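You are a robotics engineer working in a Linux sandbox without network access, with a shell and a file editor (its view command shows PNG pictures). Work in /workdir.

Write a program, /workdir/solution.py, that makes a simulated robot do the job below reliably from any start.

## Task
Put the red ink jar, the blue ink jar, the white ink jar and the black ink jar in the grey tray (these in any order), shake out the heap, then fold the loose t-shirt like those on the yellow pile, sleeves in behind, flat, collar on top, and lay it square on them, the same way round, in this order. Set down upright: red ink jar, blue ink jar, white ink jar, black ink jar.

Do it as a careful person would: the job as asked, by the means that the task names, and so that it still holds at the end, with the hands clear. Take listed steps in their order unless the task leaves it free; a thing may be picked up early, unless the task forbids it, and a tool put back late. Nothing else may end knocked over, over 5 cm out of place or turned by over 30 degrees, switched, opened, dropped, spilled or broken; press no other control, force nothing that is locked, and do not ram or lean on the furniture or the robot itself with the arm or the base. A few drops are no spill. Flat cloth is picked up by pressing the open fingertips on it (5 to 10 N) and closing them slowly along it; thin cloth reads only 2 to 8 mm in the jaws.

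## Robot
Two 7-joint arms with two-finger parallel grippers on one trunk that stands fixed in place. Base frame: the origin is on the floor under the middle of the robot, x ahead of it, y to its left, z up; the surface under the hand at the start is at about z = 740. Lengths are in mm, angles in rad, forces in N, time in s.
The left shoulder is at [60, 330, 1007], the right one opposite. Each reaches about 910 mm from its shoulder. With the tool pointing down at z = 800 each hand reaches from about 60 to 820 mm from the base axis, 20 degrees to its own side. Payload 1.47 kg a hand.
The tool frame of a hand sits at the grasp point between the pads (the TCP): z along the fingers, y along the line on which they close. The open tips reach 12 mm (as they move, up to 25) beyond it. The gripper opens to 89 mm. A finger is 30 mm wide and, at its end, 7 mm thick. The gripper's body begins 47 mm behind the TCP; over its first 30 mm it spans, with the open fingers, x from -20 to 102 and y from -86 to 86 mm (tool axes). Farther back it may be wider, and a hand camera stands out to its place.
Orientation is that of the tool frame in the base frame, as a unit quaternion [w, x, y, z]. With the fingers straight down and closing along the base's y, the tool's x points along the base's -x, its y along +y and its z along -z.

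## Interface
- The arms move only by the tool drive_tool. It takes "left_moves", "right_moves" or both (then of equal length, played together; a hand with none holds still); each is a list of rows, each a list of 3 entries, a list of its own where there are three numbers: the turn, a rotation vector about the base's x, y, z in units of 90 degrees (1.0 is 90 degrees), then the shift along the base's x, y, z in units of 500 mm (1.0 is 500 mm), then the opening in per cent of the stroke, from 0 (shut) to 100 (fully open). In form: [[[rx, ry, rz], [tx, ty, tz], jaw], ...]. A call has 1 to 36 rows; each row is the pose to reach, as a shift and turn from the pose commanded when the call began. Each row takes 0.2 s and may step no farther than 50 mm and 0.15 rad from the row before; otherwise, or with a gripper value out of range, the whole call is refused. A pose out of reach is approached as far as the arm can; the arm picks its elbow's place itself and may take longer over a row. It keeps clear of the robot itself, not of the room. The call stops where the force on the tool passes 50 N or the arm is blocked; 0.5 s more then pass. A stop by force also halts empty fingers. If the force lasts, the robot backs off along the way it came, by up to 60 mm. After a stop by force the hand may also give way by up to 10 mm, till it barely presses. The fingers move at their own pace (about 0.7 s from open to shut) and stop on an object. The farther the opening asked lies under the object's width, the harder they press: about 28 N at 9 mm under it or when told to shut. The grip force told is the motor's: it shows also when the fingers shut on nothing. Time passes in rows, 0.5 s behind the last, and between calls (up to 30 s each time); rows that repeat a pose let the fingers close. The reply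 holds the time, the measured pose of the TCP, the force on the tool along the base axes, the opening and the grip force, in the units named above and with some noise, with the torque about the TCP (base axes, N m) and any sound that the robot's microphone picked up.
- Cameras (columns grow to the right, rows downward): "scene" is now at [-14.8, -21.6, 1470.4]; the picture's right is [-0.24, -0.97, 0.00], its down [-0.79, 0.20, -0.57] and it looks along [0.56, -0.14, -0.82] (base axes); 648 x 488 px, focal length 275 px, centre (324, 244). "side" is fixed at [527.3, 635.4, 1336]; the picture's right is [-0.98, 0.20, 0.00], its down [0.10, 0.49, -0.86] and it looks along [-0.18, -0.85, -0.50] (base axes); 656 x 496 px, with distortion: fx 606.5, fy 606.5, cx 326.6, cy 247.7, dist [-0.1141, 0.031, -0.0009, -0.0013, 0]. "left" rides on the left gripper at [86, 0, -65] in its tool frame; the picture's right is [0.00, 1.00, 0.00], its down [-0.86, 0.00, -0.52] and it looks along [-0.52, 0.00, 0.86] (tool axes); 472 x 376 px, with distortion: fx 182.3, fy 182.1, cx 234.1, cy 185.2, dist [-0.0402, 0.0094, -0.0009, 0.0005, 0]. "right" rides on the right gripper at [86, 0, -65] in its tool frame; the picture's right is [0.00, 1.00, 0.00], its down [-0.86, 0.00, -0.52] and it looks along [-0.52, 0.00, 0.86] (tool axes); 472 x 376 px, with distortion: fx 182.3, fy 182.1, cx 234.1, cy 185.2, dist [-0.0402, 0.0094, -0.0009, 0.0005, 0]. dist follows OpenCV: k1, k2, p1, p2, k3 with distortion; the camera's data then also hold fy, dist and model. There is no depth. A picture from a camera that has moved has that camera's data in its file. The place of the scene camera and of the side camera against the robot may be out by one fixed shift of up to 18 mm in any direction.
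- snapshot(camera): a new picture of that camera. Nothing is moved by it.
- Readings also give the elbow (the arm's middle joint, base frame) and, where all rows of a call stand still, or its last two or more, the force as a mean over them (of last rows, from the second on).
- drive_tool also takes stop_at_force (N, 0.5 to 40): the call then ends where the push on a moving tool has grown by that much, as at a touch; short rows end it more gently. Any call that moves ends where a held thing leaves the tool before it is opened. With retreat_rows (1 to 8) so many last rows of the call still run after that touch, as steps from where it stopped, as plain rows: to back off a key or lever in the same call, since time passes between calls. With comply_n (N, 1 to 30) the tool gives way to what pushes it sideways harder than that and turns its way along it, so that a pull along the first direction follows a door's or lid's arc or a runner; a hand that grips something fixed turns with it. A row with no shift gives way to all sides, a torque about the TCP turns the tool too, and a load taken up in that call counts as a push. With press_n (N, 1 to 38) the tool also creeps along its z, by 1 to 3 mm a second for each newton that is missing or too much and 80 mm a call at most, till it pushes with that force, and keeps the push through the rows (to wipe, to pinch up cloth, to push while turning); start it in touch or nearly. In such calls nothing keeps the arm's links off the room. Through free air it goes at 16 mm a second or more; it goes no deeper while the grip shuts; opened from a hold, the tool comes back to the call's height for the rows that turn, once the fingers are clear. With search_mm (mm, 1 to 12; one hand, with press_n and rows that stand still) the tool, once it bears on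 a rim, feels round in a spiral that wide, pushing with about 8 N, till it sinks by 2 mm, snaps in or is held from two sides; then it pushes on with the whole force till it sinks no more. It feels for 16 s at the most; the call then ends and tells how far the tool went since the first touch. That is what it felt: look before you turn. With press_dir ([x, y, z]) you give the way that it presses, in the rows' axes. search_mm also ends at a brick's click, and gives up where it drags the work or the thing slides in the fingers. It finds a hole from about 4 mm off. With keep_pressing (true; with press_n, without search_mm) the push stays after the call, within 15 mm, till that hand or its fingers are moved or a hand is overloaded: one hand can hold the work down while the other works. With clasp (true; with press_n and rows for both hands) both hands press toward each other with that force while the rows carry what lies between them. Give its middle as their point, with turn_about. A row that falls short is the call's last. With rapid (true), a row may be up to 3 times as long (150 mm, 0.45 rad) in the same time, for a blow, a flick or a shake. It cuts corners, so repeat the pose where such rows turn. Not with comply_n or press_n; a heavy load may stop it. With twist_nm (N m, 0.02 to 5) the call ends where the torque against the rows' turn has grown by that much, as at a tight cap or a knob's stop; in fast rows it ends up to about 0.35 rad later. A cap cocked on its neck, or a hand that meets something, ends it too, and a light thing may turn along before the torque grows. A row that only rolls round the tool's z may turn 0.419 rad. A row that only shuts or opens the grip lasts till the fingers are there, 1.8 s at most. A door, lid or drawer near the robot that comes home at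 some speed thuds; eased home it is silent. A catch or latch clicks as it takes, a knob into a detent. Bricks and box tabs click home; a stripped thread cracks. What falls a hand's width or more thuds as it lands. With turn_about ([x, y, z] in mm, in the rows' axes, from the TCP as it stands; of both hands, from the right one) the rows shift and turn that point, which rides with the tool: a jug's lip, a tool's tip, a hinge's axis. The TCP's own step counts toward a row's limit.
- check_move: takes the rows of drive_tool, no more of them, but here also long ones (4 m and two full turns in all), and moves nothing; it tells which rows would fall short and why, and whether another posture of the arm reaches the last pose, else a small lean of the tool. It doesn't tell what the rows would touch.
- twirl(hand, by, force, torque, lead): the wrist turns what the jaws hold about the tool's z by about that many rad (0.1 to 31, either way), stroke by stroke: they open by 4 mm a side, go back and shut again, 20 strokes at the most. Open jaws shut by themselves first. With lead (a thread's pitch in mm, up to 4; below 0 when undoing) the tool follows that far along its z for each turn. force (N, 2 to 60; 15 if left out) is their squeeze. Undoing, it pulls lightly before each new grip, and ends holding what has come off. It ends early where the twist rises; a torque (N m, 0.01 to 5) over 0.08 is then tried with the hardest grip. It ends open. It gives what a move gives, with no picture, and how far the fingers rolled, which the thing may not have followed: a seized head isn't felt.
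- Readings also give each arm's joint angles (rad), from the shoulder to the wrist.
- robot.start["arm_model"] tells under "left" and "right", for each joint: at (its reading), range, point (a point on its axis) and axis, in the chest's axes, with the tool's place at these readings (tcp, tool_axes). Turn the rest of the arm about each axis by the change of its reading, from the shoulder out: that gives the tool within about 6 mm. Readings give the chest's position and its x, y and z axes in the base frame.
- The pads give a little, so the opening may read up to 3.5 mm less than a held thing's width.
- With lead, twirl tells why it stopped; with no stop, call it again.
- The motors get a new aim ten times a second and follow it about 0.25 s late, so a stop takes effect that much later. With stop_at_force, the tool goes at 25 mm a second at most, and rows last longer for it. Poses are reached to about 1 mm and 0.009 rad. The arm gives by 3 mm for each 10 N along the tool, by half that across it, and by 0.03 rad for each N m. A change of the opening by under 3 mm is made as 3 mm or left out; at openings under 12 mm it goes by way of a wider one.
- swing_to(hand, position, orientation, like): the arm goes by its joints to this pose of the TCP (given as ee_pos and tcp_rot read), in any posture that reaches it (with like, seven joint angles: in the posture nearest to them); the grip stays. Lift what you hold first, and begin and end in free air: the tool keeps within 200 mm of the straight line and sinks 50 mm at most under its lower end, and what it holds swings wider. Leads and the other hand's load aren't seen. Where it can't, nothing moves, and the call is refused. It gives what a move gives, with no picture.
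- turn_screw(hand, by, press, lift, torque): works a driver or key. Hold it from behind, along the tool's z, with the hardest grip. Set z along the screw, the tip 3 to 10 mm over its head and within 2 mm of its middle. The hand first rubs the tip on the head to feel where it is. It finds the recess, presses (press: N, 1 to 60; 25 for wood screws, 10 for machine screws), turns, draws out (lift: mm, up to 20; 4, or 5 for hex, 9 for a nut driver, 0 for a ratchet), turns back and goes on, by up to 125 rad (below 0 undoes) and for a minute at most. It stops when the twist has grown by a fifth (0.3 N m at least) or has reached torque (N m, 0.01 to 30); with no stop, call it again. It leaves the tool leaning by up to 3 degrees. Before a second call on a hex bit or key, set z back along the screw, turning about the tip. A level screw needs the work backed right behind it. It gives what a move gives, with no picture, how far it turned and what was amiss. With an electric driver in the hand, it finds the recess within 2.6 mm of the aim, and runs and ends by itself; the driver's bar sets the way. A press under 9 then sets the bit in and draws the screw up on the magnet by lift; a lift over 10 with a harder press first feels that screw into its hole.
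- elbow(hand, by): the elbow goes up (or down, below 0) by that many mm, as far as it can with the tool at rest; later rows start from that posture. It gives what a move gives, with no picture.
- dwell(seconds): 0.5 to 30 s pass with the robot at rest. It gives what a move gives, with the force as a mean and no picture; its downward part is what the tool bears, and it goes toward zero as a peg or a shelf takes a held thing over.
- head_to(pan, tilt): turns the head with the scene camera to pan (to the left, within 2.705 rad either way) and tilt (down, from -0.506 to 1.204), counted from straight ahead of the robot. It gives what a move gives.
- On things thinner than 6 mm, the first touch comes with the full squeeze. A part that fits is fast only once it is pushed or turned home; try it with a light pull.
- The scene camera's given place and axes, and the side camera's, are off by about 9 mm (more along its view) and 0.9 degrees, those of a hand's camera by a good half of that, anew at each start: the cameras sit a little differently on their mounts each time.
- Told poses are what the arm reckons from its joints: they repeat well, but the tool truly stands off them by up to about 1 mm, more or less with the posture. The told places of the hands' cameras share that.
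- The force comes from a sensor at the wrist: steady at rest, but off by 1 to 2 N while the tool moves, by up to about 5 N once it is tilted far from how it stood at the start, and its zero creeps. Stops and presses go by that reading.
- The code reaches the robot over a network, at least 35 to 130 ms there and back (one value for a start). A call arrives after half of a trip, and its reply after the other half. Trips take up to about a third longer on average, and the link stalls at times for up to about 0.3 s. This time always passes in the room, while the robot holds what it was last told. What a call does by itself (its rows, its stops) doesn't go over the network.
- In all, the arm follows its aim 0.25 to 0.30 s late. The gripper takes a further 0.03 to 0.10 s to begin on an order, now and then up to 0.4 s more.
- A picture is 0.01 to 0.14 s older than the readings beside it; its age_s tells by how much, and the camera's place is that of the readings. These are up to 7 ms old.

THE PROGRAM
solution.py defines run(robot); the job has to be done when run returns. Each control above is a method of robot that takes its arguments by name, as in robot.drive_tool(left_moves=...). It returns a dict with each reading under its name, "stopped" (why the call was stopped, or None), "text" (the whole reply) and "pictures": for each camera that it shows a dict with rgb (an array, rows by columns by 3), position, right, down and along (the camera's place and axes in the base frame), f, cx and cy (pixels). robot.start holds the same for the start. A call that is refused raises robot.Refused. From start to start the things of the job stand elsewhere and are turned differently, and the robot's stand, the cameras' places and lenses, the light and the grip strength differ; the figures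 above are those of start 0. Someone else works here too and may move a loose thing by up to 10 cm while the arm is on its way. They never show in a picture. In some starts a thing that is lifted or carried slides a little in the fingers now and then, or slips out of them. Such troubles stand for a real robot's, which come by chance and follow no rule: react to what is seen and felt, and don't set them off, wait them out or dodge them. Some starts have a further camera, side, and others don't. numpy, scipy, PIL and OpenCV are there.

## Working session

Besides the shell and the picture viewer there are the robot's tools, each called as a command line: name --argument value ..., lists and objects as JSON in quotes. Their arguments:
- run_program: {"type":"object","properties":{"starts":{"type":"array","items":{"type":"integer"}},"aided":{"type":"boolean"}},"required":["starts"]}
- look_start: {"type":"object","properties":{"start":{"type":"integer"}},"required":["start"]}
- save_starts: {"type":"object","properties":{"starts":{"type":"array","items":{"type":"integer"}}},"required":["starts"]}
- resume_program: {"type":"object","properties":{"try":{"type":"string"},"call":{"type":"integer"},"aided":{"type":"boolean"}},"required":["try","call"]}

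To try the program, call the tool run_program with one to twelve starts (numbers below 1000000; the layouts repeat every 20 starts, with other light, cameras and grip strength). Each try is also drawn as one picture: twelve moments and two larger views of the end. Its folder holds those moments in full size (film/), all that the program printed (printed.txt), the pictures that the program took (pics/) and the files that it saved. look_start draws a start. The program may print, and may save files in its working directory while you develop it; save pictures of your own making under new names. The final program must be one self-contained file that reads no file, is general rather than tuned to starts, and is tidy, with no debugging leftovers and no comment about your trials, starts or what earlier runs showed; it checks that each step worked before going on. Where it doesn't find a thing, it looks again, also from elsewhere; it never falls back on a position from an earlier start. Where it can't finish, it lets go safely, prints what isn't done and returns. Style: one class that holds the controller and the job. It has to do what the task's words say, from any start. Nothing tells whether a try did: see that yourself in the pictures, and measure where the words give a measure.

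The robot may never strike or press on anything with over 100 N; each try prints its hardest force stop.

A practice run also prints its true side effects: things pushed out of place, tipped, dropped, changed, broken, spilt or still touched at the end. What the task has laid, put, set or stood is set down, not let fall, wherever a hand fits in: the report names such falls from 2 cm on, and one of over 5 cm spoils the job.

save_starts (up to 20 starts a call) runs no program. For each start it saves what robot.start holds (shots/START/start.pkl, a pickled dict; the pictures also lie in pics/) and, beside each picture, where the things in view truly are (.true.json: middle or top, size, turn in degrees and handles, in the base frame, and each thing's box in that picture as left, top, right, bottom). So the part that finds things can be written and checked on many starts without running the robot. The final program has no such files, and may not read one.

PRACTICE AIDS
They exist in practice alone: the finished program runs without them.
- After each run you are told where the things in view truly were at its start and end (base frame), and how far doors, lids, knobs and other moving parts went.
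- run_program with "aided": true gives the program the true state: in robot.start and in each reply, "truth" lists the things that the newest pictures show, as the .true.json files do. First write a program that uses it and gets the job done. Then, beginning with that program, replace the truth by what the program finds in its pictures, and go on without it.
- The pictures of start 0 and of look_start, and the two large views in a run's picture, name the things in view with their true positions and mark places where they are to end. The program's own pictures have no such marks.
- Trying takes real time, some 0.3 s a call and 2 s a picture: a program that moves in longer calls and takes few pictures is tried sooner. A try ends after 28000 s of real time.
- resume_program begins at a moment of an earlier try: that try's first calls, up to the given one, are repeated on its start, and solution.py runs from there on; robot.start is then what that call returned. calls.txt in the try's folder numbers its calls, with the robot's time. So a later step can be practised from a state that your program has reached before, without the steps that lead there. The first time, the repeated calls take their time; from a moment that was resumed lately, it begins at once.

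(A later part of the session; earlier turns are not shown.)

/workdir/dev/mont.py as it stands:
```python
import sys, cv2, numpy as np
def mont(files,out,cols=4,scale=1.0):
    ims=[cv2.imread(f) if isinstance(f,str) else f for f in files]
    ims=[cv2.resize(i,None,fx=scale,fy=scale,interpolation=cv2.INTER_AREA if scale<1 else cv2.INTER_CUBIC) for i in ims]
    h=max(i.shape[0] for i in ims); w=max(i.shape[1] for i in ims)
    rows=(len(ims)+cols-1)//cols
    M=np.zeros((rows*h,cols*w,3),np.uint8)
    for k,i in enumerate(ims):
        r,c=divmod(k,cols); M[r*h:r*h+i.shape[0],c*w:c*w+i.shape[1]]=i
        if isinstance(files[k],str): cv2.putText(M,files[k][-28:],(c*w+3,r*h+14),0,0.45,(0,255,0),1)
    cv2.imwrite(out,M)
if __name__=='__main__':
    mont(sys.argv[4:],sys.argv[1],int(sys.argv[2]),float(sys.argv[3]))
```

View /workdir/dev/m1.png

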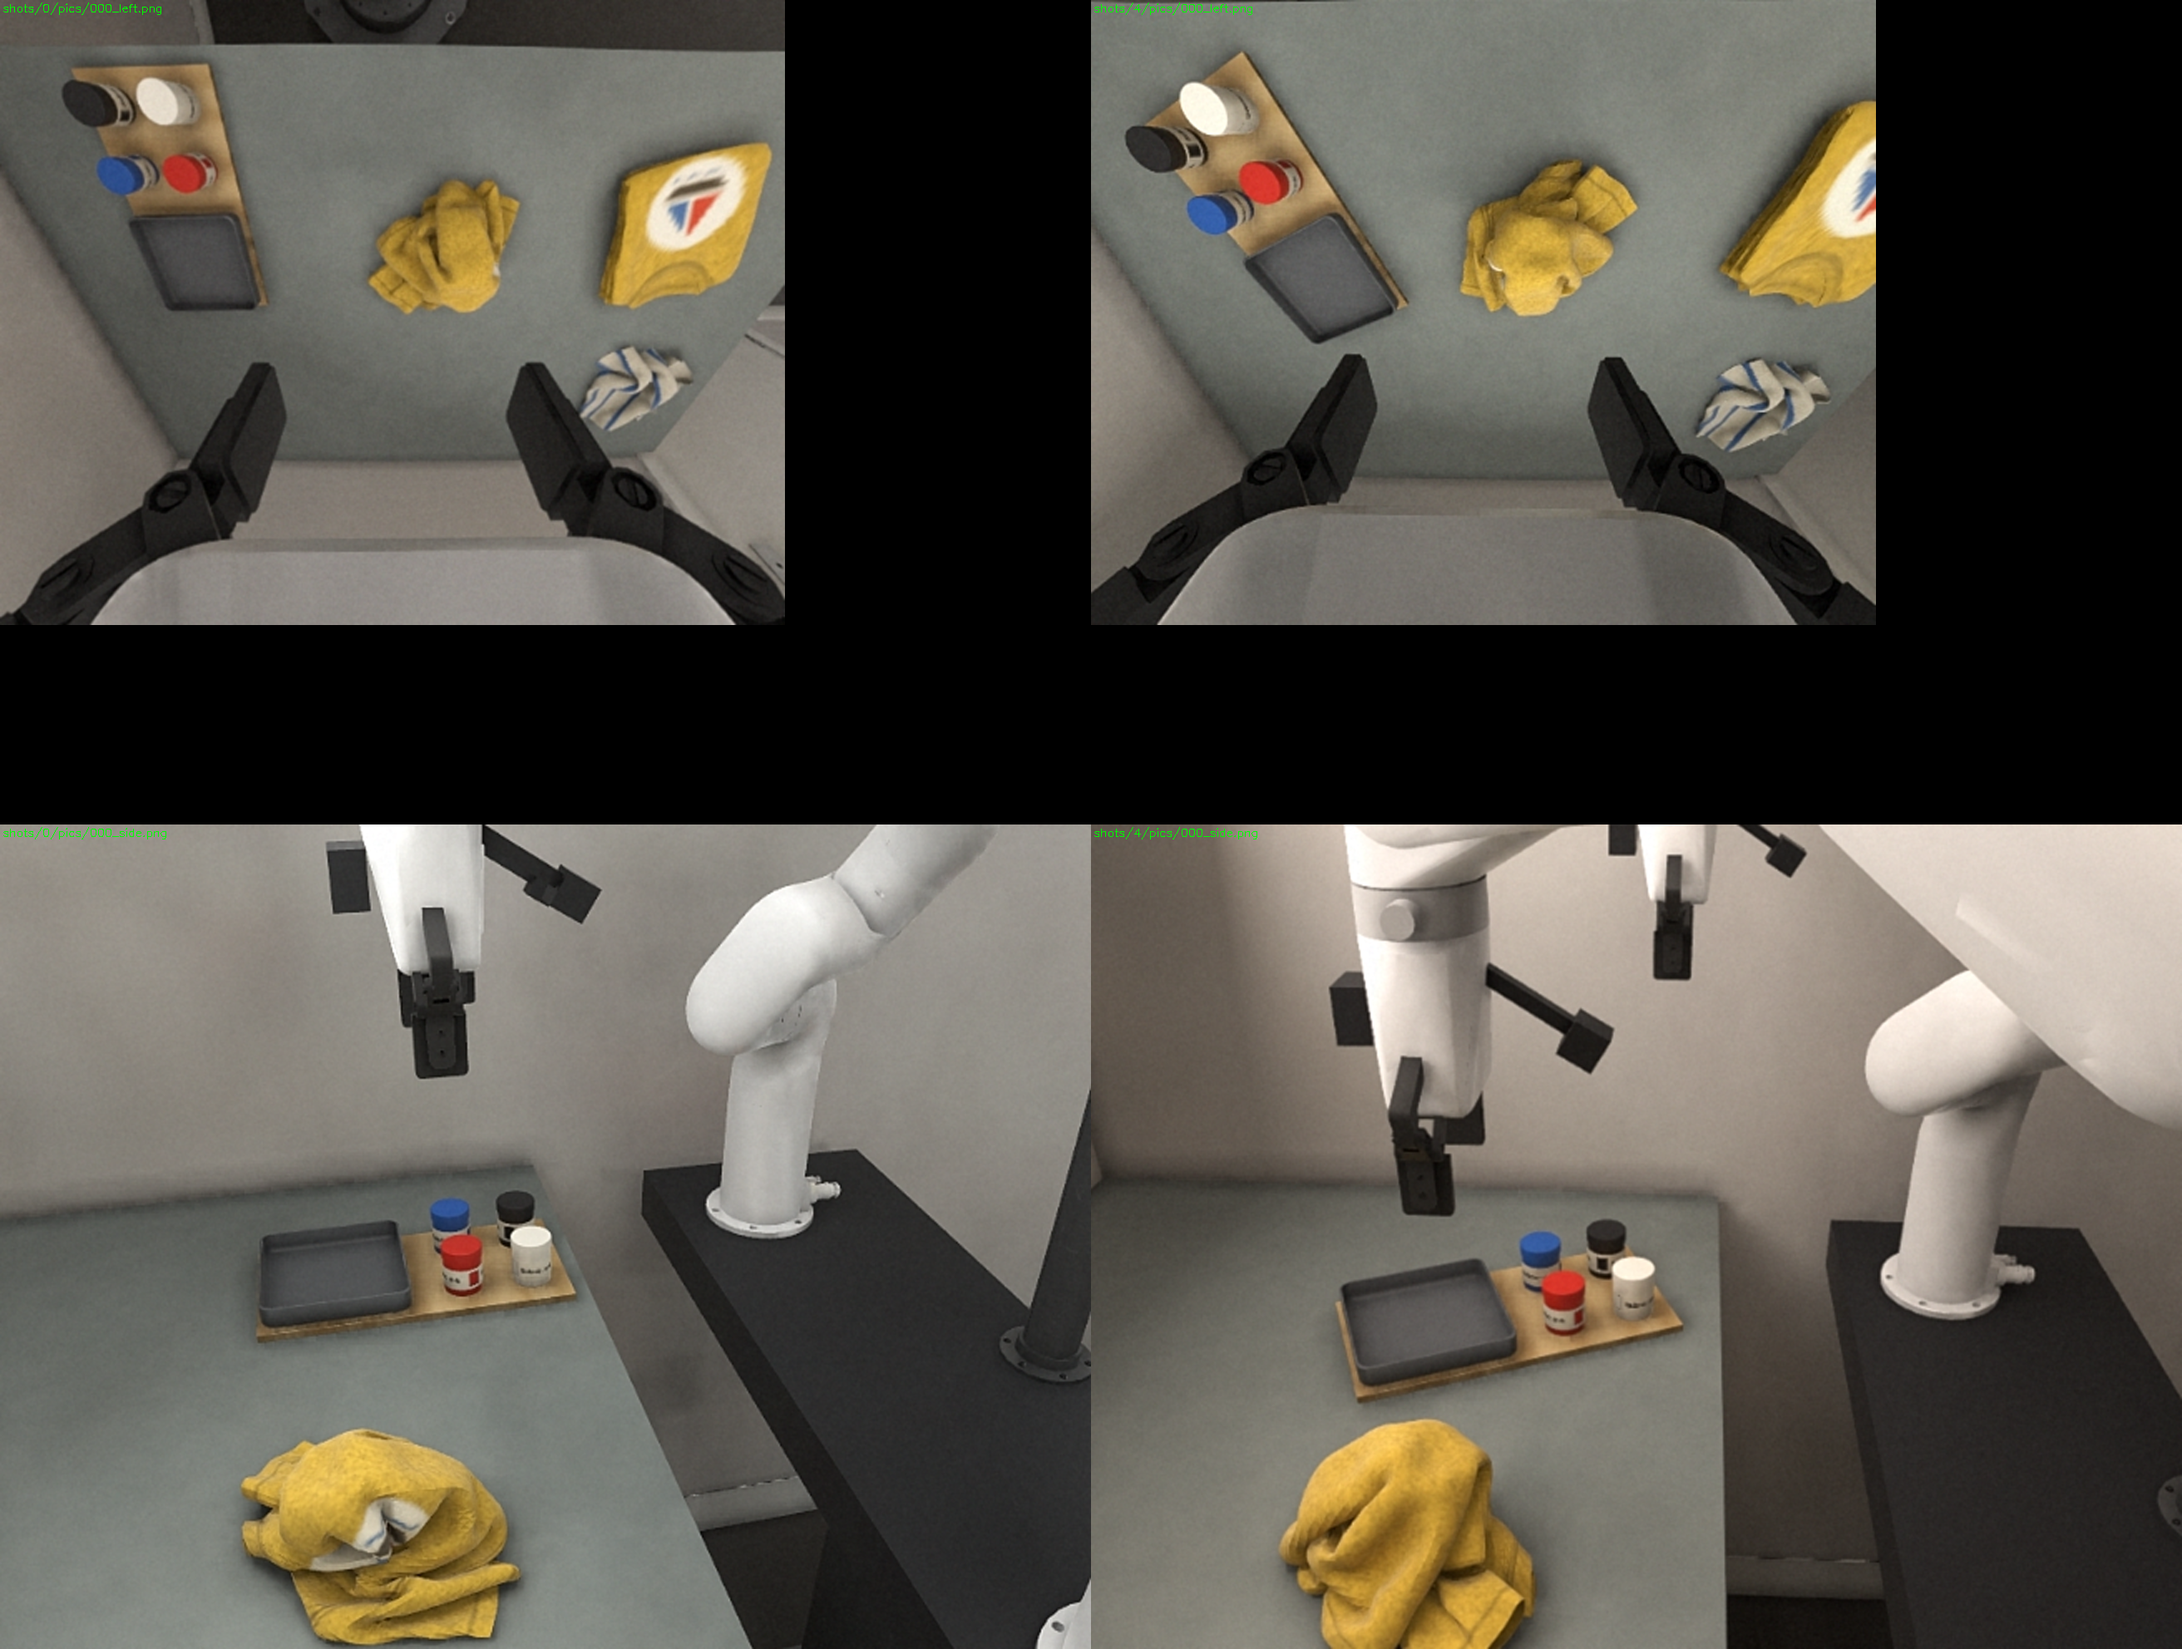

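```bash
cd /workdir && python3 -c "
import json,pickle,glob
for s in (3,14,4,9):
    T={}
    for f in glob.glob(f'shots/{s}/pics/*.true.json'):
        for t in json.load(open(f))['things']: T[t['name']]=t
    for k,t in T.items():
        if 'jar' not in k and 'tray' not in k: print(s,t)
"
cat > dev/cam.py <<'E'
import numpy as np, cv2, pickle, json
def project(p,P):
    P=np.asarray(P,float); d=P-np.asarray(p['position'])
    z=d@np.asarray(p['along']); z=np.where(z>1,z,np.nan)
    x=d@np.asarray(p['right'])/z; y=d@np.asarray(p['down'])/z
    if 'dist' in p:
        k1,k2,p1,p2,k3=p['dist']; r2=x*x+y*y; k=1+k1*r2+k2*r2**2+k3*r2**3
        x,y=x*k+2*p1*x*y+p2*(r2+2*x*x), y*k+p1*(r2+2*y*y)+2*p2*x*y
    return np.stack([p['f']*x+p['cx'],p.get('fy',p['f'])*y+p['cy']],-1)
def ortho(p,z=740,xr=(200,1000),yr=(-550,850),res=1.0,grid=True):
    xs=np.arange(xr[1],xr[0],-res); ys=np.arange(yr[1],yr[0],-res)
    X,Y=np.meshgrid(xs,ys,indexing='ij')
    uv=np.nan_to_num(project(p,np.stack([X,Y,np.full_like(X,z)],-1)),nan=-99).astype(np.float32)
    im=cv2.remap(np.ascontiguousarray(p['rgb'][...,::-1]),uv[...,0],uv[...,1],cv2.INTER_CUBIC)
    if grid:
        for x in range(int(np.ceil(xr[0]/100))*100,int(xr[1]),100):
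            r=int((xr[1]-x)/res); cv2.line(im,(0,r),(12,r),(0,255,0),1); cv2.putText(im,str(x),(14,r+4),0,0.4,(0,255,0),1)
            for y in range(int(np.ceil(yr[0]/100))*100,int(yr[1]),100):
                c=int((yr[1]-y)/res); cv2.drawMarker(im,(c,r),(0,255,0),cv2.MARKER_CROSS,5,1)
        for y in range(int(np.ceil(yr[0]/100))*100,int(yr[1]),100):
            c=int((yr[1]-y)/res); cv2.putText(im,str(y),(c-12,12),0,0.4,(0,255,0),1)
    return im
def load(f):
    p=json.load(open(f.replace('.png','.json'))); p['rgb']=cv2.imread(f)[...,::-1].copy()
    for k in ('position','right','down','along'): p[k]=np.array(p[k])
    return p
def start(s): return pickle.load(open(f'/workdir/shots/{s}/start.pkl','rb'))
E
cd dev; python3 -c "
from cam import *; from mont import mont
ims=[ortho(start(s)['pictures']['scene'],res=1.5,xr=(200,1100),yr=(-600,900)) for s in (0,4,9,14)]
mont(ims,'m1.png',2,1)
"
```

```text
3 {'name': 'yellow t-shirt', 'centre': [539.0, 93.0, 772.0], 'corners': [[438.0, 144.0, 744.0], [587.0, -24.0, 748.0], [638.0, 49.0, 742.0], [468.0, 193.0, 744.0]], 'top_z': 851.0, 'own_corners': [[460.0, 89.0, 741.0], [532.0, 97.0, 741.0], [588.0, -5.0, 741.0], [484.0, 170.0, 741.0]], 'lies_open': 0.21, 'neck': [623.0, 71.0, 745.0], 'box': [191, 122, 313, 235]}
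3 {'name': 'folded yellow t-shirt', 'centre': [497.0, 434.0, 750.0], 'size': [189.0, 229.0, 21.0], 'yaw': -81.0, 'tilt': 0, 'foot_top_z': [738.0, 762.0], 'box': [376, 80, 471, 203]}
14 {'name': 'yellow t-shirt', 'centre': [533.0, 75.0, 772.0], 'corners': [[434.0, 119.0, 742.0], [604.0, -24.0, 744.0], [634.0, 24.0, 744.0], [485.0, 192.0, 748.0]], 'top_z': 851.0, 'own_corners': [[612.0, 80.0, 741.0], [540.0, 71.0, 741.0], [484.0, 173.0, 741.0], [588.0, -2.0, 741.0]], 'lies_open': 0.2, 'neck': [449.0, 97.0, 745.0], 'box': [197, 116, 309, 218]}
14 {'name': 'folded yellow t-shirt', 'centre': [507.0, 425.0, 750.0], 'size': [189.0, 229.0, 21.0], 'yaw': -81.0, 'tilt': 0, 'foot_top_z': [738.0, 762.0], 'box': [362, 92, 440, 199]}
4 {'name': 'yellow t-shirt', 'centre': [533.0, 75.0, 772.0], 'corners': [[434.0, 119.0, 742.0], [604.0, -24.0, 744.0], [634.0, 24.0, 744.0], [485.0, 192.0, 748.0]], 'top_z': 851.0, 'own_corners': [[612.0, 80.0, 741.0], [540.0, 71.0, 741.0], [484.0, 173.0, 741.0], [588.0, -2.0, 741.0]], 'lies_open': 0.2, 'neck': [449.0, 97.0, 745.0], 'box': [222, 96, 329, 189]}
9 {'name': 'yellow t-shirt', 'centre': [483.0, 25.0, 772.0], 'corners': [[384.0, 69.0, 742.0], [554.0, -74.0, 744.0], [584.0, -26.0, 744.0], [435.0, 142.0, 748.0]], 'top_z': 851.0, 'own_corners': [[562.0, 30.0, 741.0], [490.0, 21.0, 741.0], [434.0, 123.0, 741.0], [538.0, -52.0, 741.0]], 'lies_open': 0.2, 'neck': [399.0, 47.0, 745.0], 'box': [207, 81, 301, 169]}
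```

View /workdir/dev/m1.png

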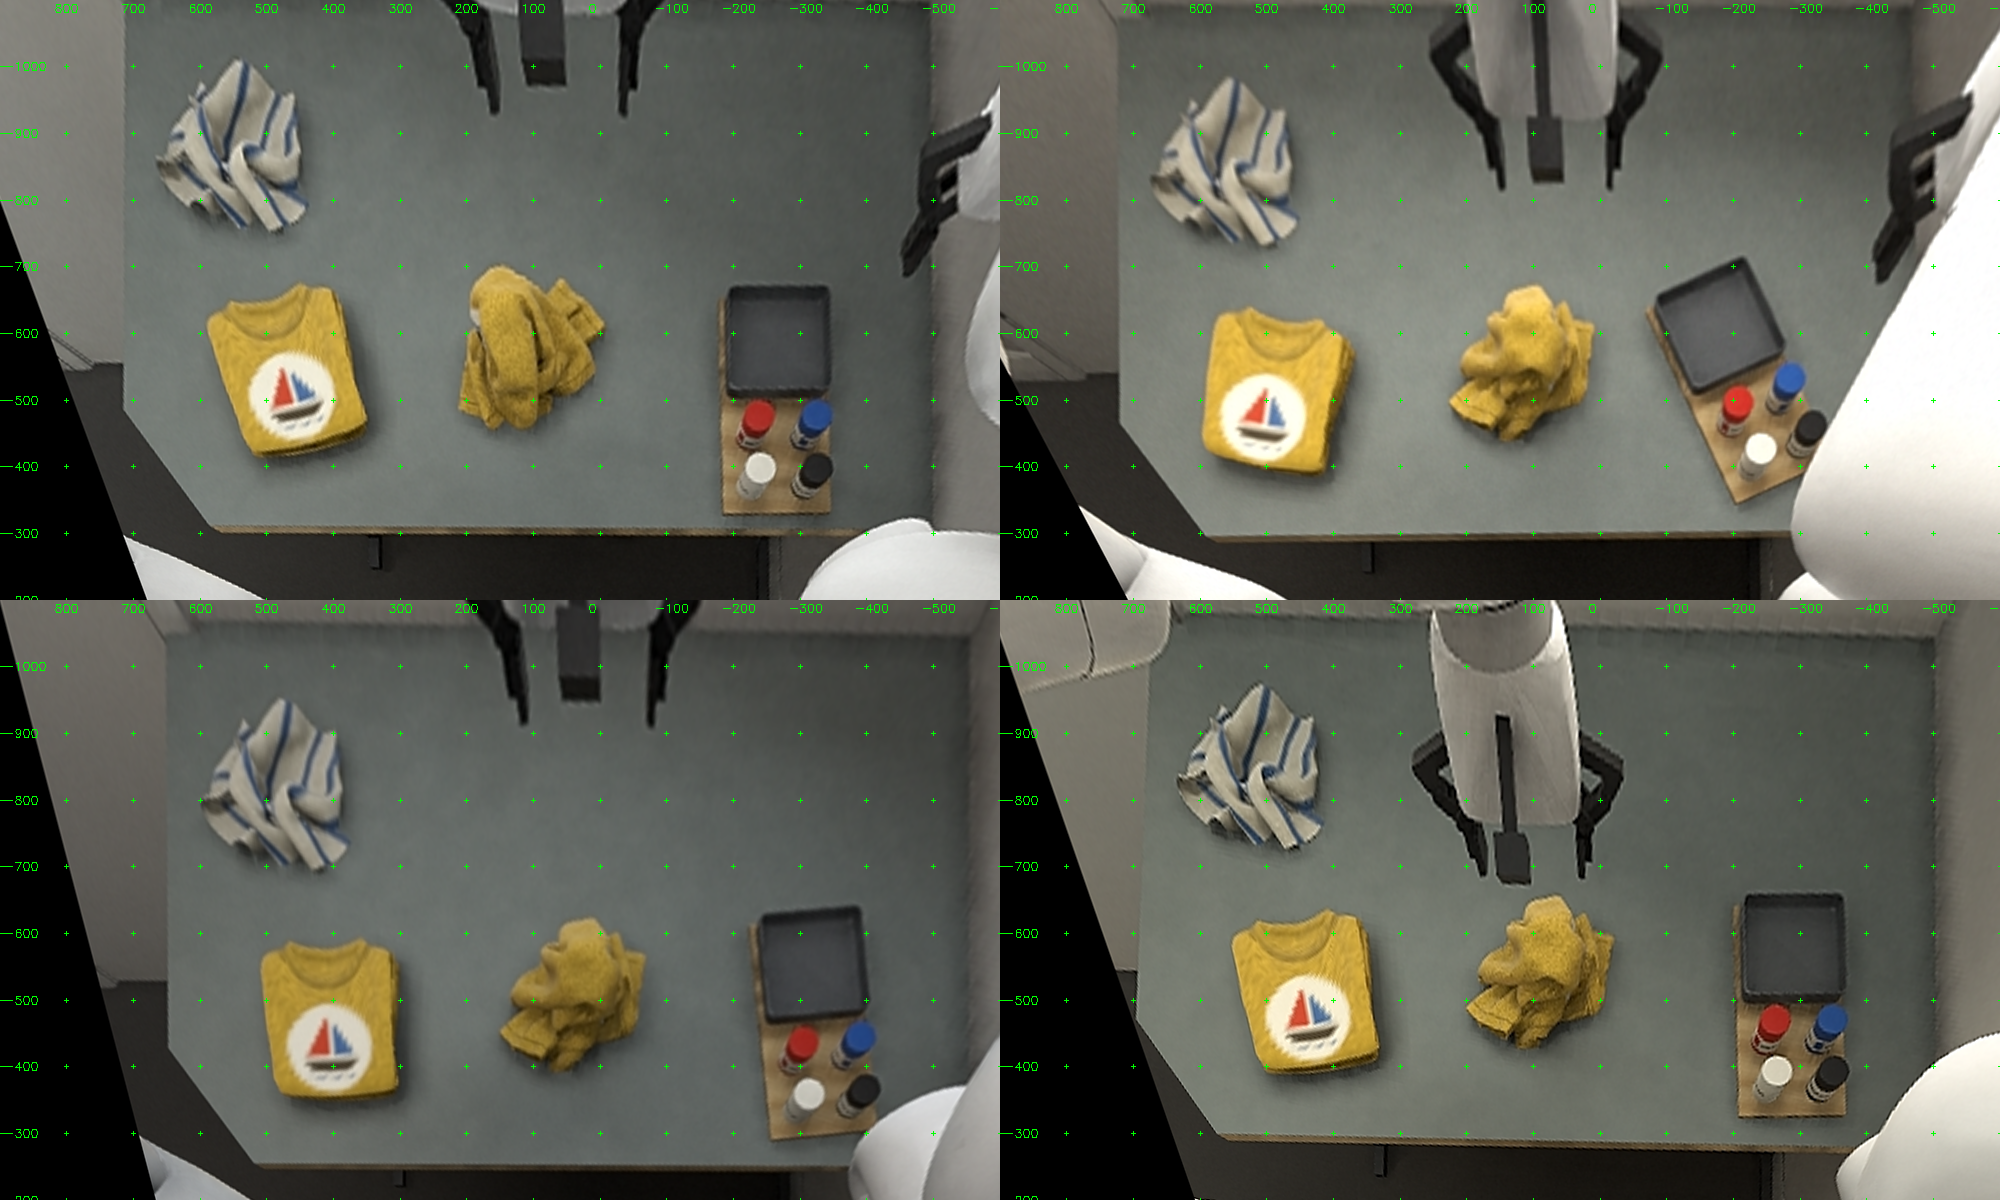

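```bash
cd /workdir && cat > dev/base0.py <<'E'
import numpy as np, cv2, time, pickle
from scipy.spatial.transform import Rotation as Rot

DOWN = Rot.from_quat([0, 1, 0, 0])
def tool(yaw=0., pitch=0., roll=0.):
    return Rot.from_euler('z', yaw, degrees=True) * Rot.from_euler('y', pitch, degrees=True) * Rot.from_euler('x', roll, degrees=True) * DOWN

class Base:
    def __init__(s, robot):
        s.robot = robot; s.st = dict(robot.start); s.n = 0
        s.jaw = {h: (100. if s.st[h+'_opening'] > 80 else 0. if s.st[h+'_grip_force'] > 3 else s.st[h+'_opening']/0.89) for h in ('left','right')}
        s.t0 = time.time()
    def take(s, r):
        s.st.update(r); return r
    def pos(s, h): return np.array(s.st[h+'_ee_pos'], float)
    def rot(s, h):
        w,x,y,z = s.st[h+'_tcp_rot']; return Rot.from_quat([x,y,z,w])
    def force(s,h): return np.array(s.st[h+'_ft_force'],float)
    def log(s, msg=''):
        print(f"[{s.st['time_s']:.1f} w{time.time()-s.t0:.0f}] {msg}", *[f"{h[0].upper()} {s.pos(h).round(1).tolist()} F{s.force(h).round(1).tolist()} o{s.st[h+'_opening']} g{s.st[h+'_grip_force']}" for h in ('left','right')], s.st.get('stopped'), flush=True)
    def snap(s, cam):
        r = s.take(s.robot.snapshot(camera=cam))
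        if 'truth' in r:
            for t in r['truth']:
                if t['name']=='yellow t-shirt': print('   truth', {k:v for k,v in t.items() if k not in ('name','box')})
        return r['pictures'][cam]
    def play(s, tracks, **kw):
        """tracks: hand -> list of (pos, rot, jaw), one a row."""
        n = len(next(iter(tracks.values())))
        for a in range(0, n, 36):
            args = {}
            for h, tr in tracks.items():
                p0, r0 = s.pos(h), s.rot(h)
                args[h+'_moves'] = [[((r*r0.inv()).as_rotvec()/(np.pi/2)).tolist(), ((np.array(p)-p0)/500).tolist(), float(j)] for p,r,j in tr[a:a+36]]
                s.jaw[h] = tr[a:a+36][-1][2]
            r = s.take(s.robot.drive_tool(**args, **kw))
            if r['stopped']: break
        return r
    def move(s, step=45., hold=0, turn=0.13, **kw):
        """left=/right= : list of waypoints (pos, rot|None, jaw|None)"""
        W = {h: kw.pop(h) for h in ('left','right') if h in kw}
        W = {h: (w if isinstance(w, list) else [w]) for h,w in W.items()}
        cur = {h: (s.pos(h), s.rot(h), s.jaw[h]) for h in W}
        tracks = {h: [] for h in W}
        for k in range(len(next(iter(W.values())))):
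            nxt = {}
            for h in W:
                w = tuple(W[h][k])+(None,)*3
                nxt[h] = (cur[h][0] if w[0] is None else np.array(w[0],float), cur[h][1] if w[1] is None else w[1], cur[h][2] if w[2] is None else w[2])
            n = max(1, *[int(np.ceil(max(np.linalg.norm(nxt[h][0]-cur[h][0])/step, (nxt[h][1]*cur[h][1].inv()).magnitude()/turn)-1e-6)) for h in W])
            for h in W:
                rv = (nxt[h][1]*cur[h][1].inv()).as_rotvec()
                for i in range(1, n+1):
                    f = i/n
                    tracks[h].append((cur[h][0]+f*(nxt[h][0]-cur[h][0]), Rot.from_rotvec(f*rv)*cur[h][1], cur[h][2]+f*(nxt[h][2]-cur[h][2])))
            cur = nxt
        for h in W: tracks[h] += [tracks[h][-1]]*hold
        return s.play(tracks, **kw)
    def grip(s, h, jaw, rows=1, **kw):
        j0 = s.jaw[h]
        return s.play({h: [(s.pos(h), s.rot(h), j0+(jaw-j0)*(i+1)/rows) for i in range(rows)]}, **kw)
E
cat > dev/exp.py <<'E'
def run(robot):
    import os
    print(os.getcwd(), os.listdir('.'))
    s = Base(robot)
    s.log('start')
    r = s.move(left=([520,430,900],tool(0)), right=([450,-200,1050],tool(0)))
    print(r['text']); print(r.keys(), r['pictures'].keys())
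    s.log('above pile')
    s.snap('left'); s.log('snap')
    s.move(left=([560,93,950],tool(0))); s.log('above heap')
    s.snap('left')
    s.move(left=([560,110,800],)); s.log('down')
    s.move(left=([560,110,755],),stop_at_force=5); s.log('down')
    s.grip('left',0,5); s.log('shut')
    s.move(left=([560,80,1300],),hold=3); s.log('up')
    s.snap('scene'); s.snap('side'); s.snap('right'); s.log('snaps')
    s.take(robot.dwell(seconds=3)); s.log('dwell')
    s.snap('scene')
E
cat dev/base0.py dev/exp.py > solution.py
```

```text
(no output)
```

run_program --starts '[0]' --aided true

```text
start 0: the program ran to its end; ended at 21 s after 13 calls; force stops 0; side effects: print tee is still touched; picture: runs/003_start0/film.png
truly, at the start (base frame, mm): red ink jar middle [425.0, -236.0, 774.0], turned -179.0 degrees; jar tray top [556.0, -273.0, 753.0], turned -89.0 degrees; blue ink jar middle [427.0, -316.0, 774.0], turned -139.0 degrees; white ink jar middle [353.0, -237.0, 774.0], turned -99.0 degrees; black ink jar middle [355.0, -317.0, 774.0], turned -59.0 degrees; yellow t-shirt middle [539.0, 93.0, 772.0], its own corners (two of the hem, then the upper outer ends) [[460.0, 89.0, 741.0], [532.0, 97.0, 741.0], [588.0, -5.0, 741.0], [484.0, 170.0, 741.0]], the middle of its top edge [623.0, 71.0, 745.0], 21% lying open; jar board middle [476.0, -275.0, 744.0], turned -89.0 degrees; grey tray middle [556.0, -273.0, 761.0], turned -89.0 degrees
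truly, at the end (base frame, mm): red ink jar middle [425.0, -236.0, 774.0], turned -179.0 degrees; jar tray top [556.0, -273.0, 753.0], turned -89.0 degrees; blue ink jar middle [427.0, -316.0, 774.0], turned -139.0 degrees; white ink jar middle [353.0, -237.0, 774.0], turned -99.0 degrees; black ink jar middle [355.0, -317.0, 774.0], turned -59.0 degrees; yellow t-shirt middle [541.0, 91.0, 1147.0], its own corners (two of the hem, then the upper outer ends) [[492.0, 42.0, 1033.0], [514.0, 98.0, 1121.0], [581.0, 69.0, 1057.0], [524.0, 121.0, 1049.0]], the middle of its top edge [626.0, 101.0, 1120.0], 13% lying open; jar board middle [476.0, -275.0, 744.0], turned -89.0 degrees; grey tray middle [556.0, -273.0, 761.0], turned -89.0 degrees
44.0], [587.0, -24.0, 748.0], [638.0, 49.0, 742.0], [468.0, 193.0, 744.0]], 'top_z': 851.0, 'own_corners': [[460.0, 89.0, 741.0], [532.0, 97.0, 741.0], [588.0, -5.0, 741.0], [484.0, 170.0, 741.0]], 'lies_open': 0.21, 'neck': [623.0, 71.0, 745.0]}
[8.7 w25] down L [559.5, 109.2, 800.8] F[0.1, -0.4, 0.1] o88.9 g0.7 R [449.9, -200.4, 1049.8] F[0.1, 0.0, 0.1] o88.9 g0.0 None
[11.2 w62] down L [560.6, 109.5, 765.1] F[0.2, 0.1, 2.5] o89.6 g0.8 R [449.9, -200.3, 1049.9] F[-0.1, 0.0, 0.1] o88.9 g0.1 stopped in row 2 (left hand): the force on the tool changed by as much as was asked; the commanded pose now lies on the row's line, as far along as the tool got
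[14.5 w124] shut L [562.4, 104.3, 775.3] F[-0.6, -2.3, 17.5] o18.7 g28.4 R [449.7, -200.4, 1050.0] F[0.0, 0.1, 0.0] o88.9 g0.0 None
[17.4 w180] up L [557.5, 91.2, 1183.8] F[0.2, -0.4, -0.9] o18.0 g25.1 R [450.1, -200.4, 1049.8] F[0.0, -0.1, -0.1] o88.9 g0.1 None
   truth {'centre': [541.0, 90.0, 1147.0], 'corners': [[427.0, 80.0, 1123.0], [626.0, 57.0, 1142.0], [646.0, 114.0, 1129.0], [464.0, 155.0, 1088.0]], 'top_z': 1230.0, 'own_corners': [[489.0, 37.0, 1035.0], [515.0, 97.0, 1121.0], [581.0, 65.0, 1057.0], [524.0, 115.0, 1048.0]], 'lies_open': 0.13, 'neck': [627.0, 101.0, 1120.0]}
   truth {'centre': [541.0, 92.0, 1147.0], 'corners': [[428.0, 83.0, 1122.0], [627.0, 59.0, 1139.0], [646.0, 115.0, 1129.0], [467.0, 158.0, 1089.0]], 'top_z': 1230.0, 'own_corners': [[494.0, 46.0, 1031.0], [514.0, 98.0, 1121.0], [582.0, 73.0, 1056.0], [523.0, 118.0, 1049.0]], 'lies_open': 0.12, 'neck': [626.0, 102.0, 1120.0]}
   truth {'centre': [541.0, 92.0, 1147.0], 'corners': [[427.0, 80.0, 1123.0], [627.0, 58.0, 1141.0], [646.0, 115.0, 1129.0], [465.0, 161.0, 1091.0]], 'top_z': 1230.0, 'own_corners': [[494.0, 46.0, 1031.0], [514.0, 99.0, 1121.0], [582.0, 71.0, 1056.0], [524.0, 126.0, 1050.0]], 'lies_open': 0.13, 'neck': [626.0, 101.0, 1120.0]}
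[17.4 w188] snaps L [557.5, 91.2, 1183.8] F[0.2, -0.4, -0.9] o18.0 g25.1 R [450.1, -200.4, 1049.8] F[0.0, -0.1, -0.1] o88.9 g0.1 None
[21.2 w241] dwell L [557.7, 91.6, 1184.2] F[0.3, -0.1, -0.6] o18.0 g25.6 R [450.1, -200.3, 1049.8] F[0.1, 0.0, -0.1] o88.9 g0.0 None
   truth {'centre': [541.0, 91.0, 1147.0], 'corners': [[427.0, 80.0, 1123.0], [622.0, 55.0, 1135.0], [646.0, 115.0, 1129.0], [465.0, 158.0, 1090.0]], 'top_z': 1230.0, 'own_corners': [[492.0, 42.0, 1033.0], [514.0, 98.0, 1121.0], [581.0, 69.0, 1057.0], [524.0, 121.0, 1049.0]], 'lies_open': 0.13, 'neck': [626.0, 101.0, 1120.0]}
```

```bash
cd /workdir; ls -R runs/003_start0; cat runs/003_start0/printed.txt | cut -c1-400; cat runs/003_start0/calls.txt | cut -c1-300
```

```text
runs/003_start0:
calls.txt
film
film.png
pics
printed.txt
solution.py

runs/003_start0/film:
00_0s.png
01_0s.png
02_7s.png
03_7s.png
04_14s.png
05_14s.png
06_17s.png
07_17s.png
08_21s.png
09_21s.png
10_21s.png
11_21s.png

runs/003_start0/pics:
000_left.json
000_left.png
000_right.json
000_right.png
000_scene.json
000_scene.png
000_side.json
000_side.png
002_left.json
002_left.png
005_left.json
005_left.png
011_scene.json
011_scene.png
012_side.json
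012_side.png
013_right.json
013_right.png
015_scene.json
015_scene.png
/workdir/runs/003_start0 ['.link', 'solution.py', 'printed.txt', 'pics']
[0.0 w0] start L [462.6, 9.9, 1107.8] F[0.0, 0.0, 0.0] o88.9 g0.1 R [408.1, -344.6, 1042.0] F[0.0, 0.0, 0.0] o88.9 g0.2 None
time_s: 4.1
left_ee_pos: [520.8, 429.4, 900.6]
left_tcp_rot: [0.0, 0.0, 1.0, 0.0]
left_ft_force: [0.0, 0.3, -0.1]
left_ft_torque: [-0.03, 0.0, -0.01]
left_opening: 88.9
left_grip_force: 0.0
left_joint angles: [1.621, -0.401, -1.738, 2.122, -0.475, 1.004, -3.002]
left_elbow: [118.0, 449.8, 1273.0]
right_ee_pos: [450.2, -200.4, 1049.8]
right_tcp_rot: [0.0, 0.0, 1.0, 0.0]
right_ft_force: [0.1, -0.2, 0.1]
right_ft_torque: [0.04, 0.01, 0.0]
right_opening: 88.9
right_grip_force: 0.0
right_joint angles: [-1.15, -0.726, 1.075, 2.004, 0.625, 1.545, 2.916]
right_elbow: [30.1, -151.0, 1243.0]
left joints allow a turn about the tool's z of: [0.349, -6.283]
right joints allow a turn about the tool's z of: [0.524, -6.283]
chest position: [0.1, 0.0, 1006.9]
chest axes: [[1.0, 0.0, 0.0], [0.0, 1.0, 0.0], [0.0, 0.0, 1.0]]
head pan, tilt: [-0.243, 0.96]
dict_keys(['stopped', 'text', 'time_s', 'left_ee_pos', 'left_tcp_rot', 'left_ft_force', 'left_ft_torque', 'left_opening', 'left_grip_force', 'left_joint angles', 'left_elbow', 'right_ee_pos', 'right_tcp_rot', 'right_ft_force', 'right_ft_torque', 'right_opening', 'right_grip_force', 'right_joint angles', 'right_elbow', "left joints allow a turn about the tool's z of", "right joints allow a turn abo
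[4.1 w7] above pile L [520.8, 429.4, 900.6] F[0.0, 0.3, -0.1] o88.9 g0.0 R [450.2, -200.4, 1049.8] F[0.1, -0.2, 0.1] o88.9 g0.0 None
   truth {'centre': [539.0, 93.0, 772.0], 'corners': [[438.0, 144.0, 744.0], [587.0, -24.0, 748.0], [638.0, 49.0, 742.0], [468.0, 193.0, 744.0]], 'top_z': 851.0, 'own_corners': [[460.0, 89.0, 741.0], [532.0, 97.0, 741.0], [588.0, -5.0, 741.0], [484.0, 170.0, 741.0]], 'lies_open': 0.21, 'neck': [623.0, 71.0, 745.0]}
[4.1 w9] snap L [520.8, 429.4, 900.6] F[0.0, 0.3, -0.1] o88.9 g0.0 R [450.2, -200.4, 1049.8] F[0.1, -0.2, 0.1] o88.9 g0.0 None
[7.2 w13] above heap L [559.8, 95.0, 949.4] F[0.1, 0.1, -0.1] o88.9 g0.0 R [450.0, -200.3, 1049.8] F[0.2, -0.2, 0.1] o88.9 g0.1 None
   truth {'centre': [539.0, 93.0, 772.0], 'corners': [[438.0, 144.0, 744.0], [587.0, -24.0, 748.0], [638.0, 49.0, 742.0], [468.0, 193.0, 744.0]], 'top_z': 851.0, 'own_corners': [[460.0, 89.0, 741.0], [532.0, 97.0, 741.0], [588.0, -5.0, 741.0], [484.0, 170.0, 741.0]], 'lies_open': 0.21, 'neck': [623.0, 71.0, 745.0]}
[8.7 w25] down L [559.5, 109.2, 800.8] F[0.1, -0.4, 0.1] o88.9 g0.7 R [449.9, -200.4, 1049.8] F[0.1, 0.0, 0.1] o88.9 g0.0 None
[11.2 w62] down L [560.6, 109.5, 765.1] F[0.2, 0.1, 2.5] o89.6 g0.8 R [449.9, -200.3, 1049.9] F[-0.1, 0.0, 0.1] o88.9 g0.1 stopped in row 2 (left hand): the force on the tool changed by as much as was asked; the commanded pose now lies on the row's line, as far along as the tool got
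[14.5 w124] shut L [562.4, 104.3, 775.3] F[-0.6, -2.3, 17.5] o18.7 g28.4 R [449.7, -200.4, 1050.0] F[0.0, 0.1, 0.0] o88.9 g0.0 None
[17.4 w180] up L [557.5, 91.2, 1183.8] F[0.2, -0.4, -0.9] o18.0 g25.1 R [450.1, -200.4, 1049.8] F[0.0, -0.1, -0.1] o88.9 g0.1 None
   truth {'centre': [541.0, 90.0, 1147.0], 'corners': [[427.0, 80.0, 1123.0], [626.0, 57.0, 1142.0], [646.0, 114.0, 1129.0], [464.0, 155.0, 1088.0]], 'top_z': 1230.0, 'own_corners': [[489.0, 37.0, 1035.0], [515.0, 97.0, 1121.0], [581.0, 65.0, 1057.0], [524.0, 115.0, 1048.0]], 'lies_open': 0.13, 'neck': [627.0, 101.0, 1120.0]}
   truth {'centre': [541.0, 92.0, 1147.0], 'corners': [[428.0, 83.0, 1122.0], [627.0, 59.0, 1139.0], [646.0, 115.0, 1129.0], [467.0, 158.0, 1089.0]], 'top_z': 1230.0, 'own_corners': [[494.0, 46.0, 1031.0], [514.0, 98.0, 1121.0], [582.0, 73.0, 1056.0], [523.0, 118.0, 1049.0]], 'lies_open': 0.12, 'neck': [626.0, 102.0, 1120.0]}
   truth {'centre': [541.0, 92.0, 1147.0], 'corners': [[427.0, 80.0, 1123.0], [627.0, 58.0, 1141.0], [646.0, 115.0, 1129.0], [465.0, 161.0, 1091.0]], 'top_z': 1230.0, 'own_corners': [[494.0, 46.0, 1031.0], [514.0, 99.0, 1121.0], [582.0, 71.0, 1056.0], [524.0, 126.0, 1050.0]], 'lies_open': 0.13, 'neck': [626.0, 101.0, 1120.0]}
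[17.4 w188] snaps L [557.5, 91.2, 1183.8] F[0.2, -0.4, -0.9] o18.0 g25.1 R [450.1, -200.4, 1049.8] F[0.0, -0.1, -0.1] o88.9 g0.1 None
[21.2 w241] dwell L [557.7, 91.6, 1184.2] F[0.3, -0.1, -0.6] o18.0 g25.6 R [450.1, -200.3, 1049.8] F[0.1, 0.0, -0.1] o88.9 g0.0 None
   truth {'centre': [541.0, 91.0, 1147.0], 'corners': [[427.0, 80.0, 1123.0], [622.0, 55.0, 1135.0], [646.0, 115.0, 1129.0], [465.0, 158.0, 1090.0]], 'top_z': 1230.0, 'own_corners': [[492.0, 42.0, 1033.0], [514.0, 98.0, 1121.0], [581.0, 69.0, 1057.0], [524.0, 121.0, 1049.0]], 'lies_open': 0.13, 'neck': [626.0, 101.0, 1120.0]}
1 4.1 s drive_tool
2 4.2 s snapshot
3 7.2 s drive_tool
4 7.3 s snapshot
5 8.7 s drive_tool
6 11.2 s drive_tool
7 14.5 s drive_tool
8 17.4 s drive_tool
9 17.4 s snapshot
10 17.5 s snapshot
11 17.6 s snapshot
12 21.2 s dwell
13 21.3 s snapshot
```

View /workdir/runs/003_start0/film.png

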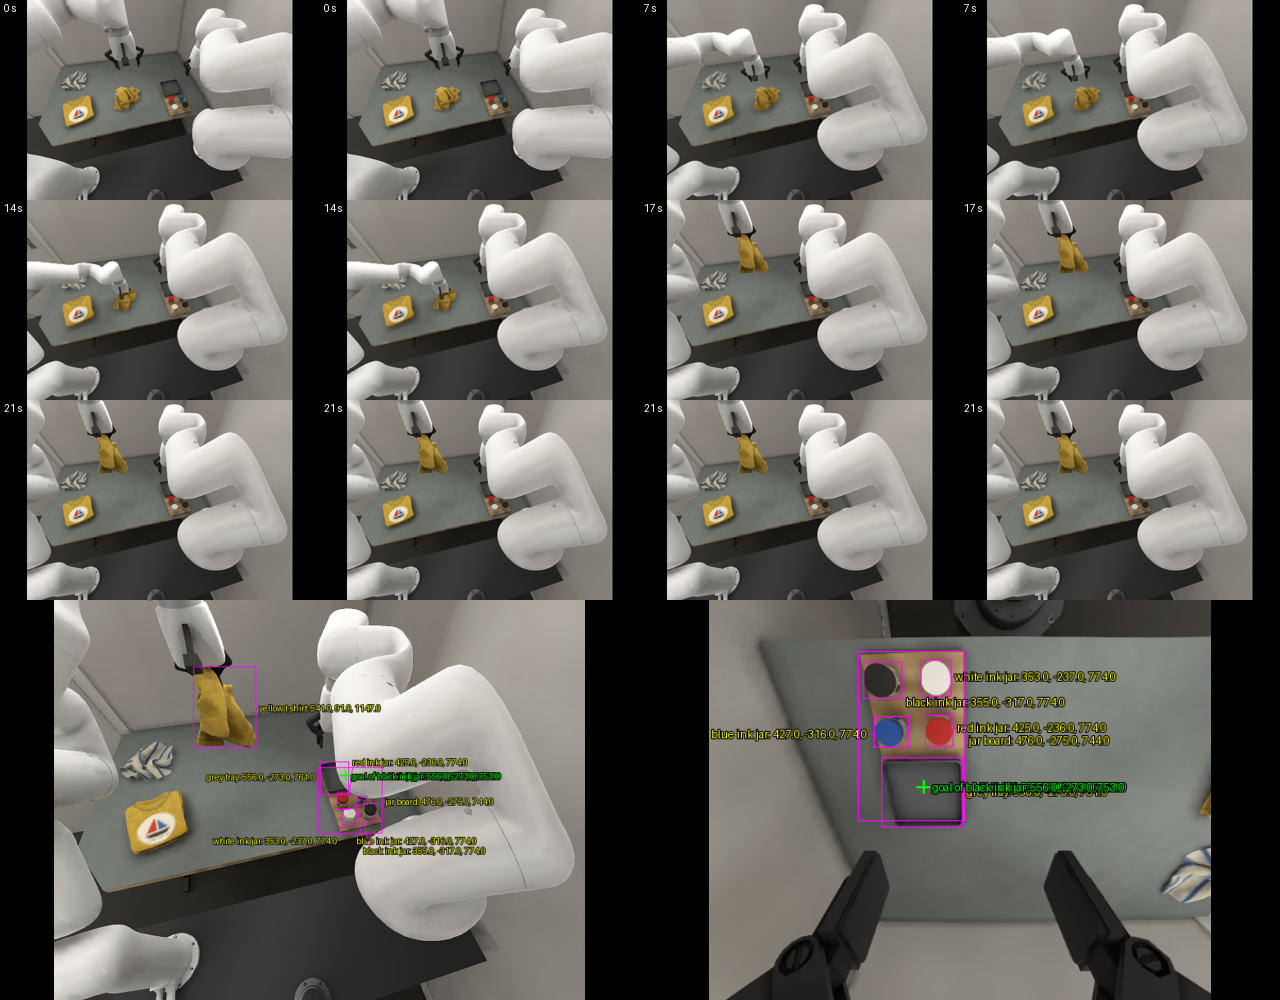

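```bash
cd /workdir && which gcc g++ cc clang tcc rustc go; python3 -m pip list 2>/dev/null; lscpu | head -30; python3 dev/mont.py dev/m1.png 2 1.6 runs/003_start0/pics/{002_left,005_left,011_scene,012_side}.png
```

```text
which: no gcc in (/usr/local/sbin:/usr/local/bin:/usr/sbin:/usr/bin:/sbin:/bin)
which: no g++ in (/usr/local/sbin:/usr/local/bin:/usr/sbin:/usr/bin:/sbin:/bin)
which: no cc in (/usr/local/sbin:/usr/local/bin:/usr/sbin:/usr/bin:/sbin:/bin)
which: no clang in (/usr/local/sbin:/usr/local/bin:/usr/sbin:/usr/bin:/sbin:/bin)
which: no tcc in (/usr/local/sbin:/usr/local/bin:/usr/sbin:/usr/bin:/sbin:/bin)
which: no rustc in (/usr/local/sbin:/usr/local/bin:/usr/sbin:/usr/bin:/sbin:/bin)
which: no go in (/usr/local/sbin:/usr/local/bin:/usr/sbin:/usr/bin:/sbin:/bin)
bash: lscpu: command not found
```

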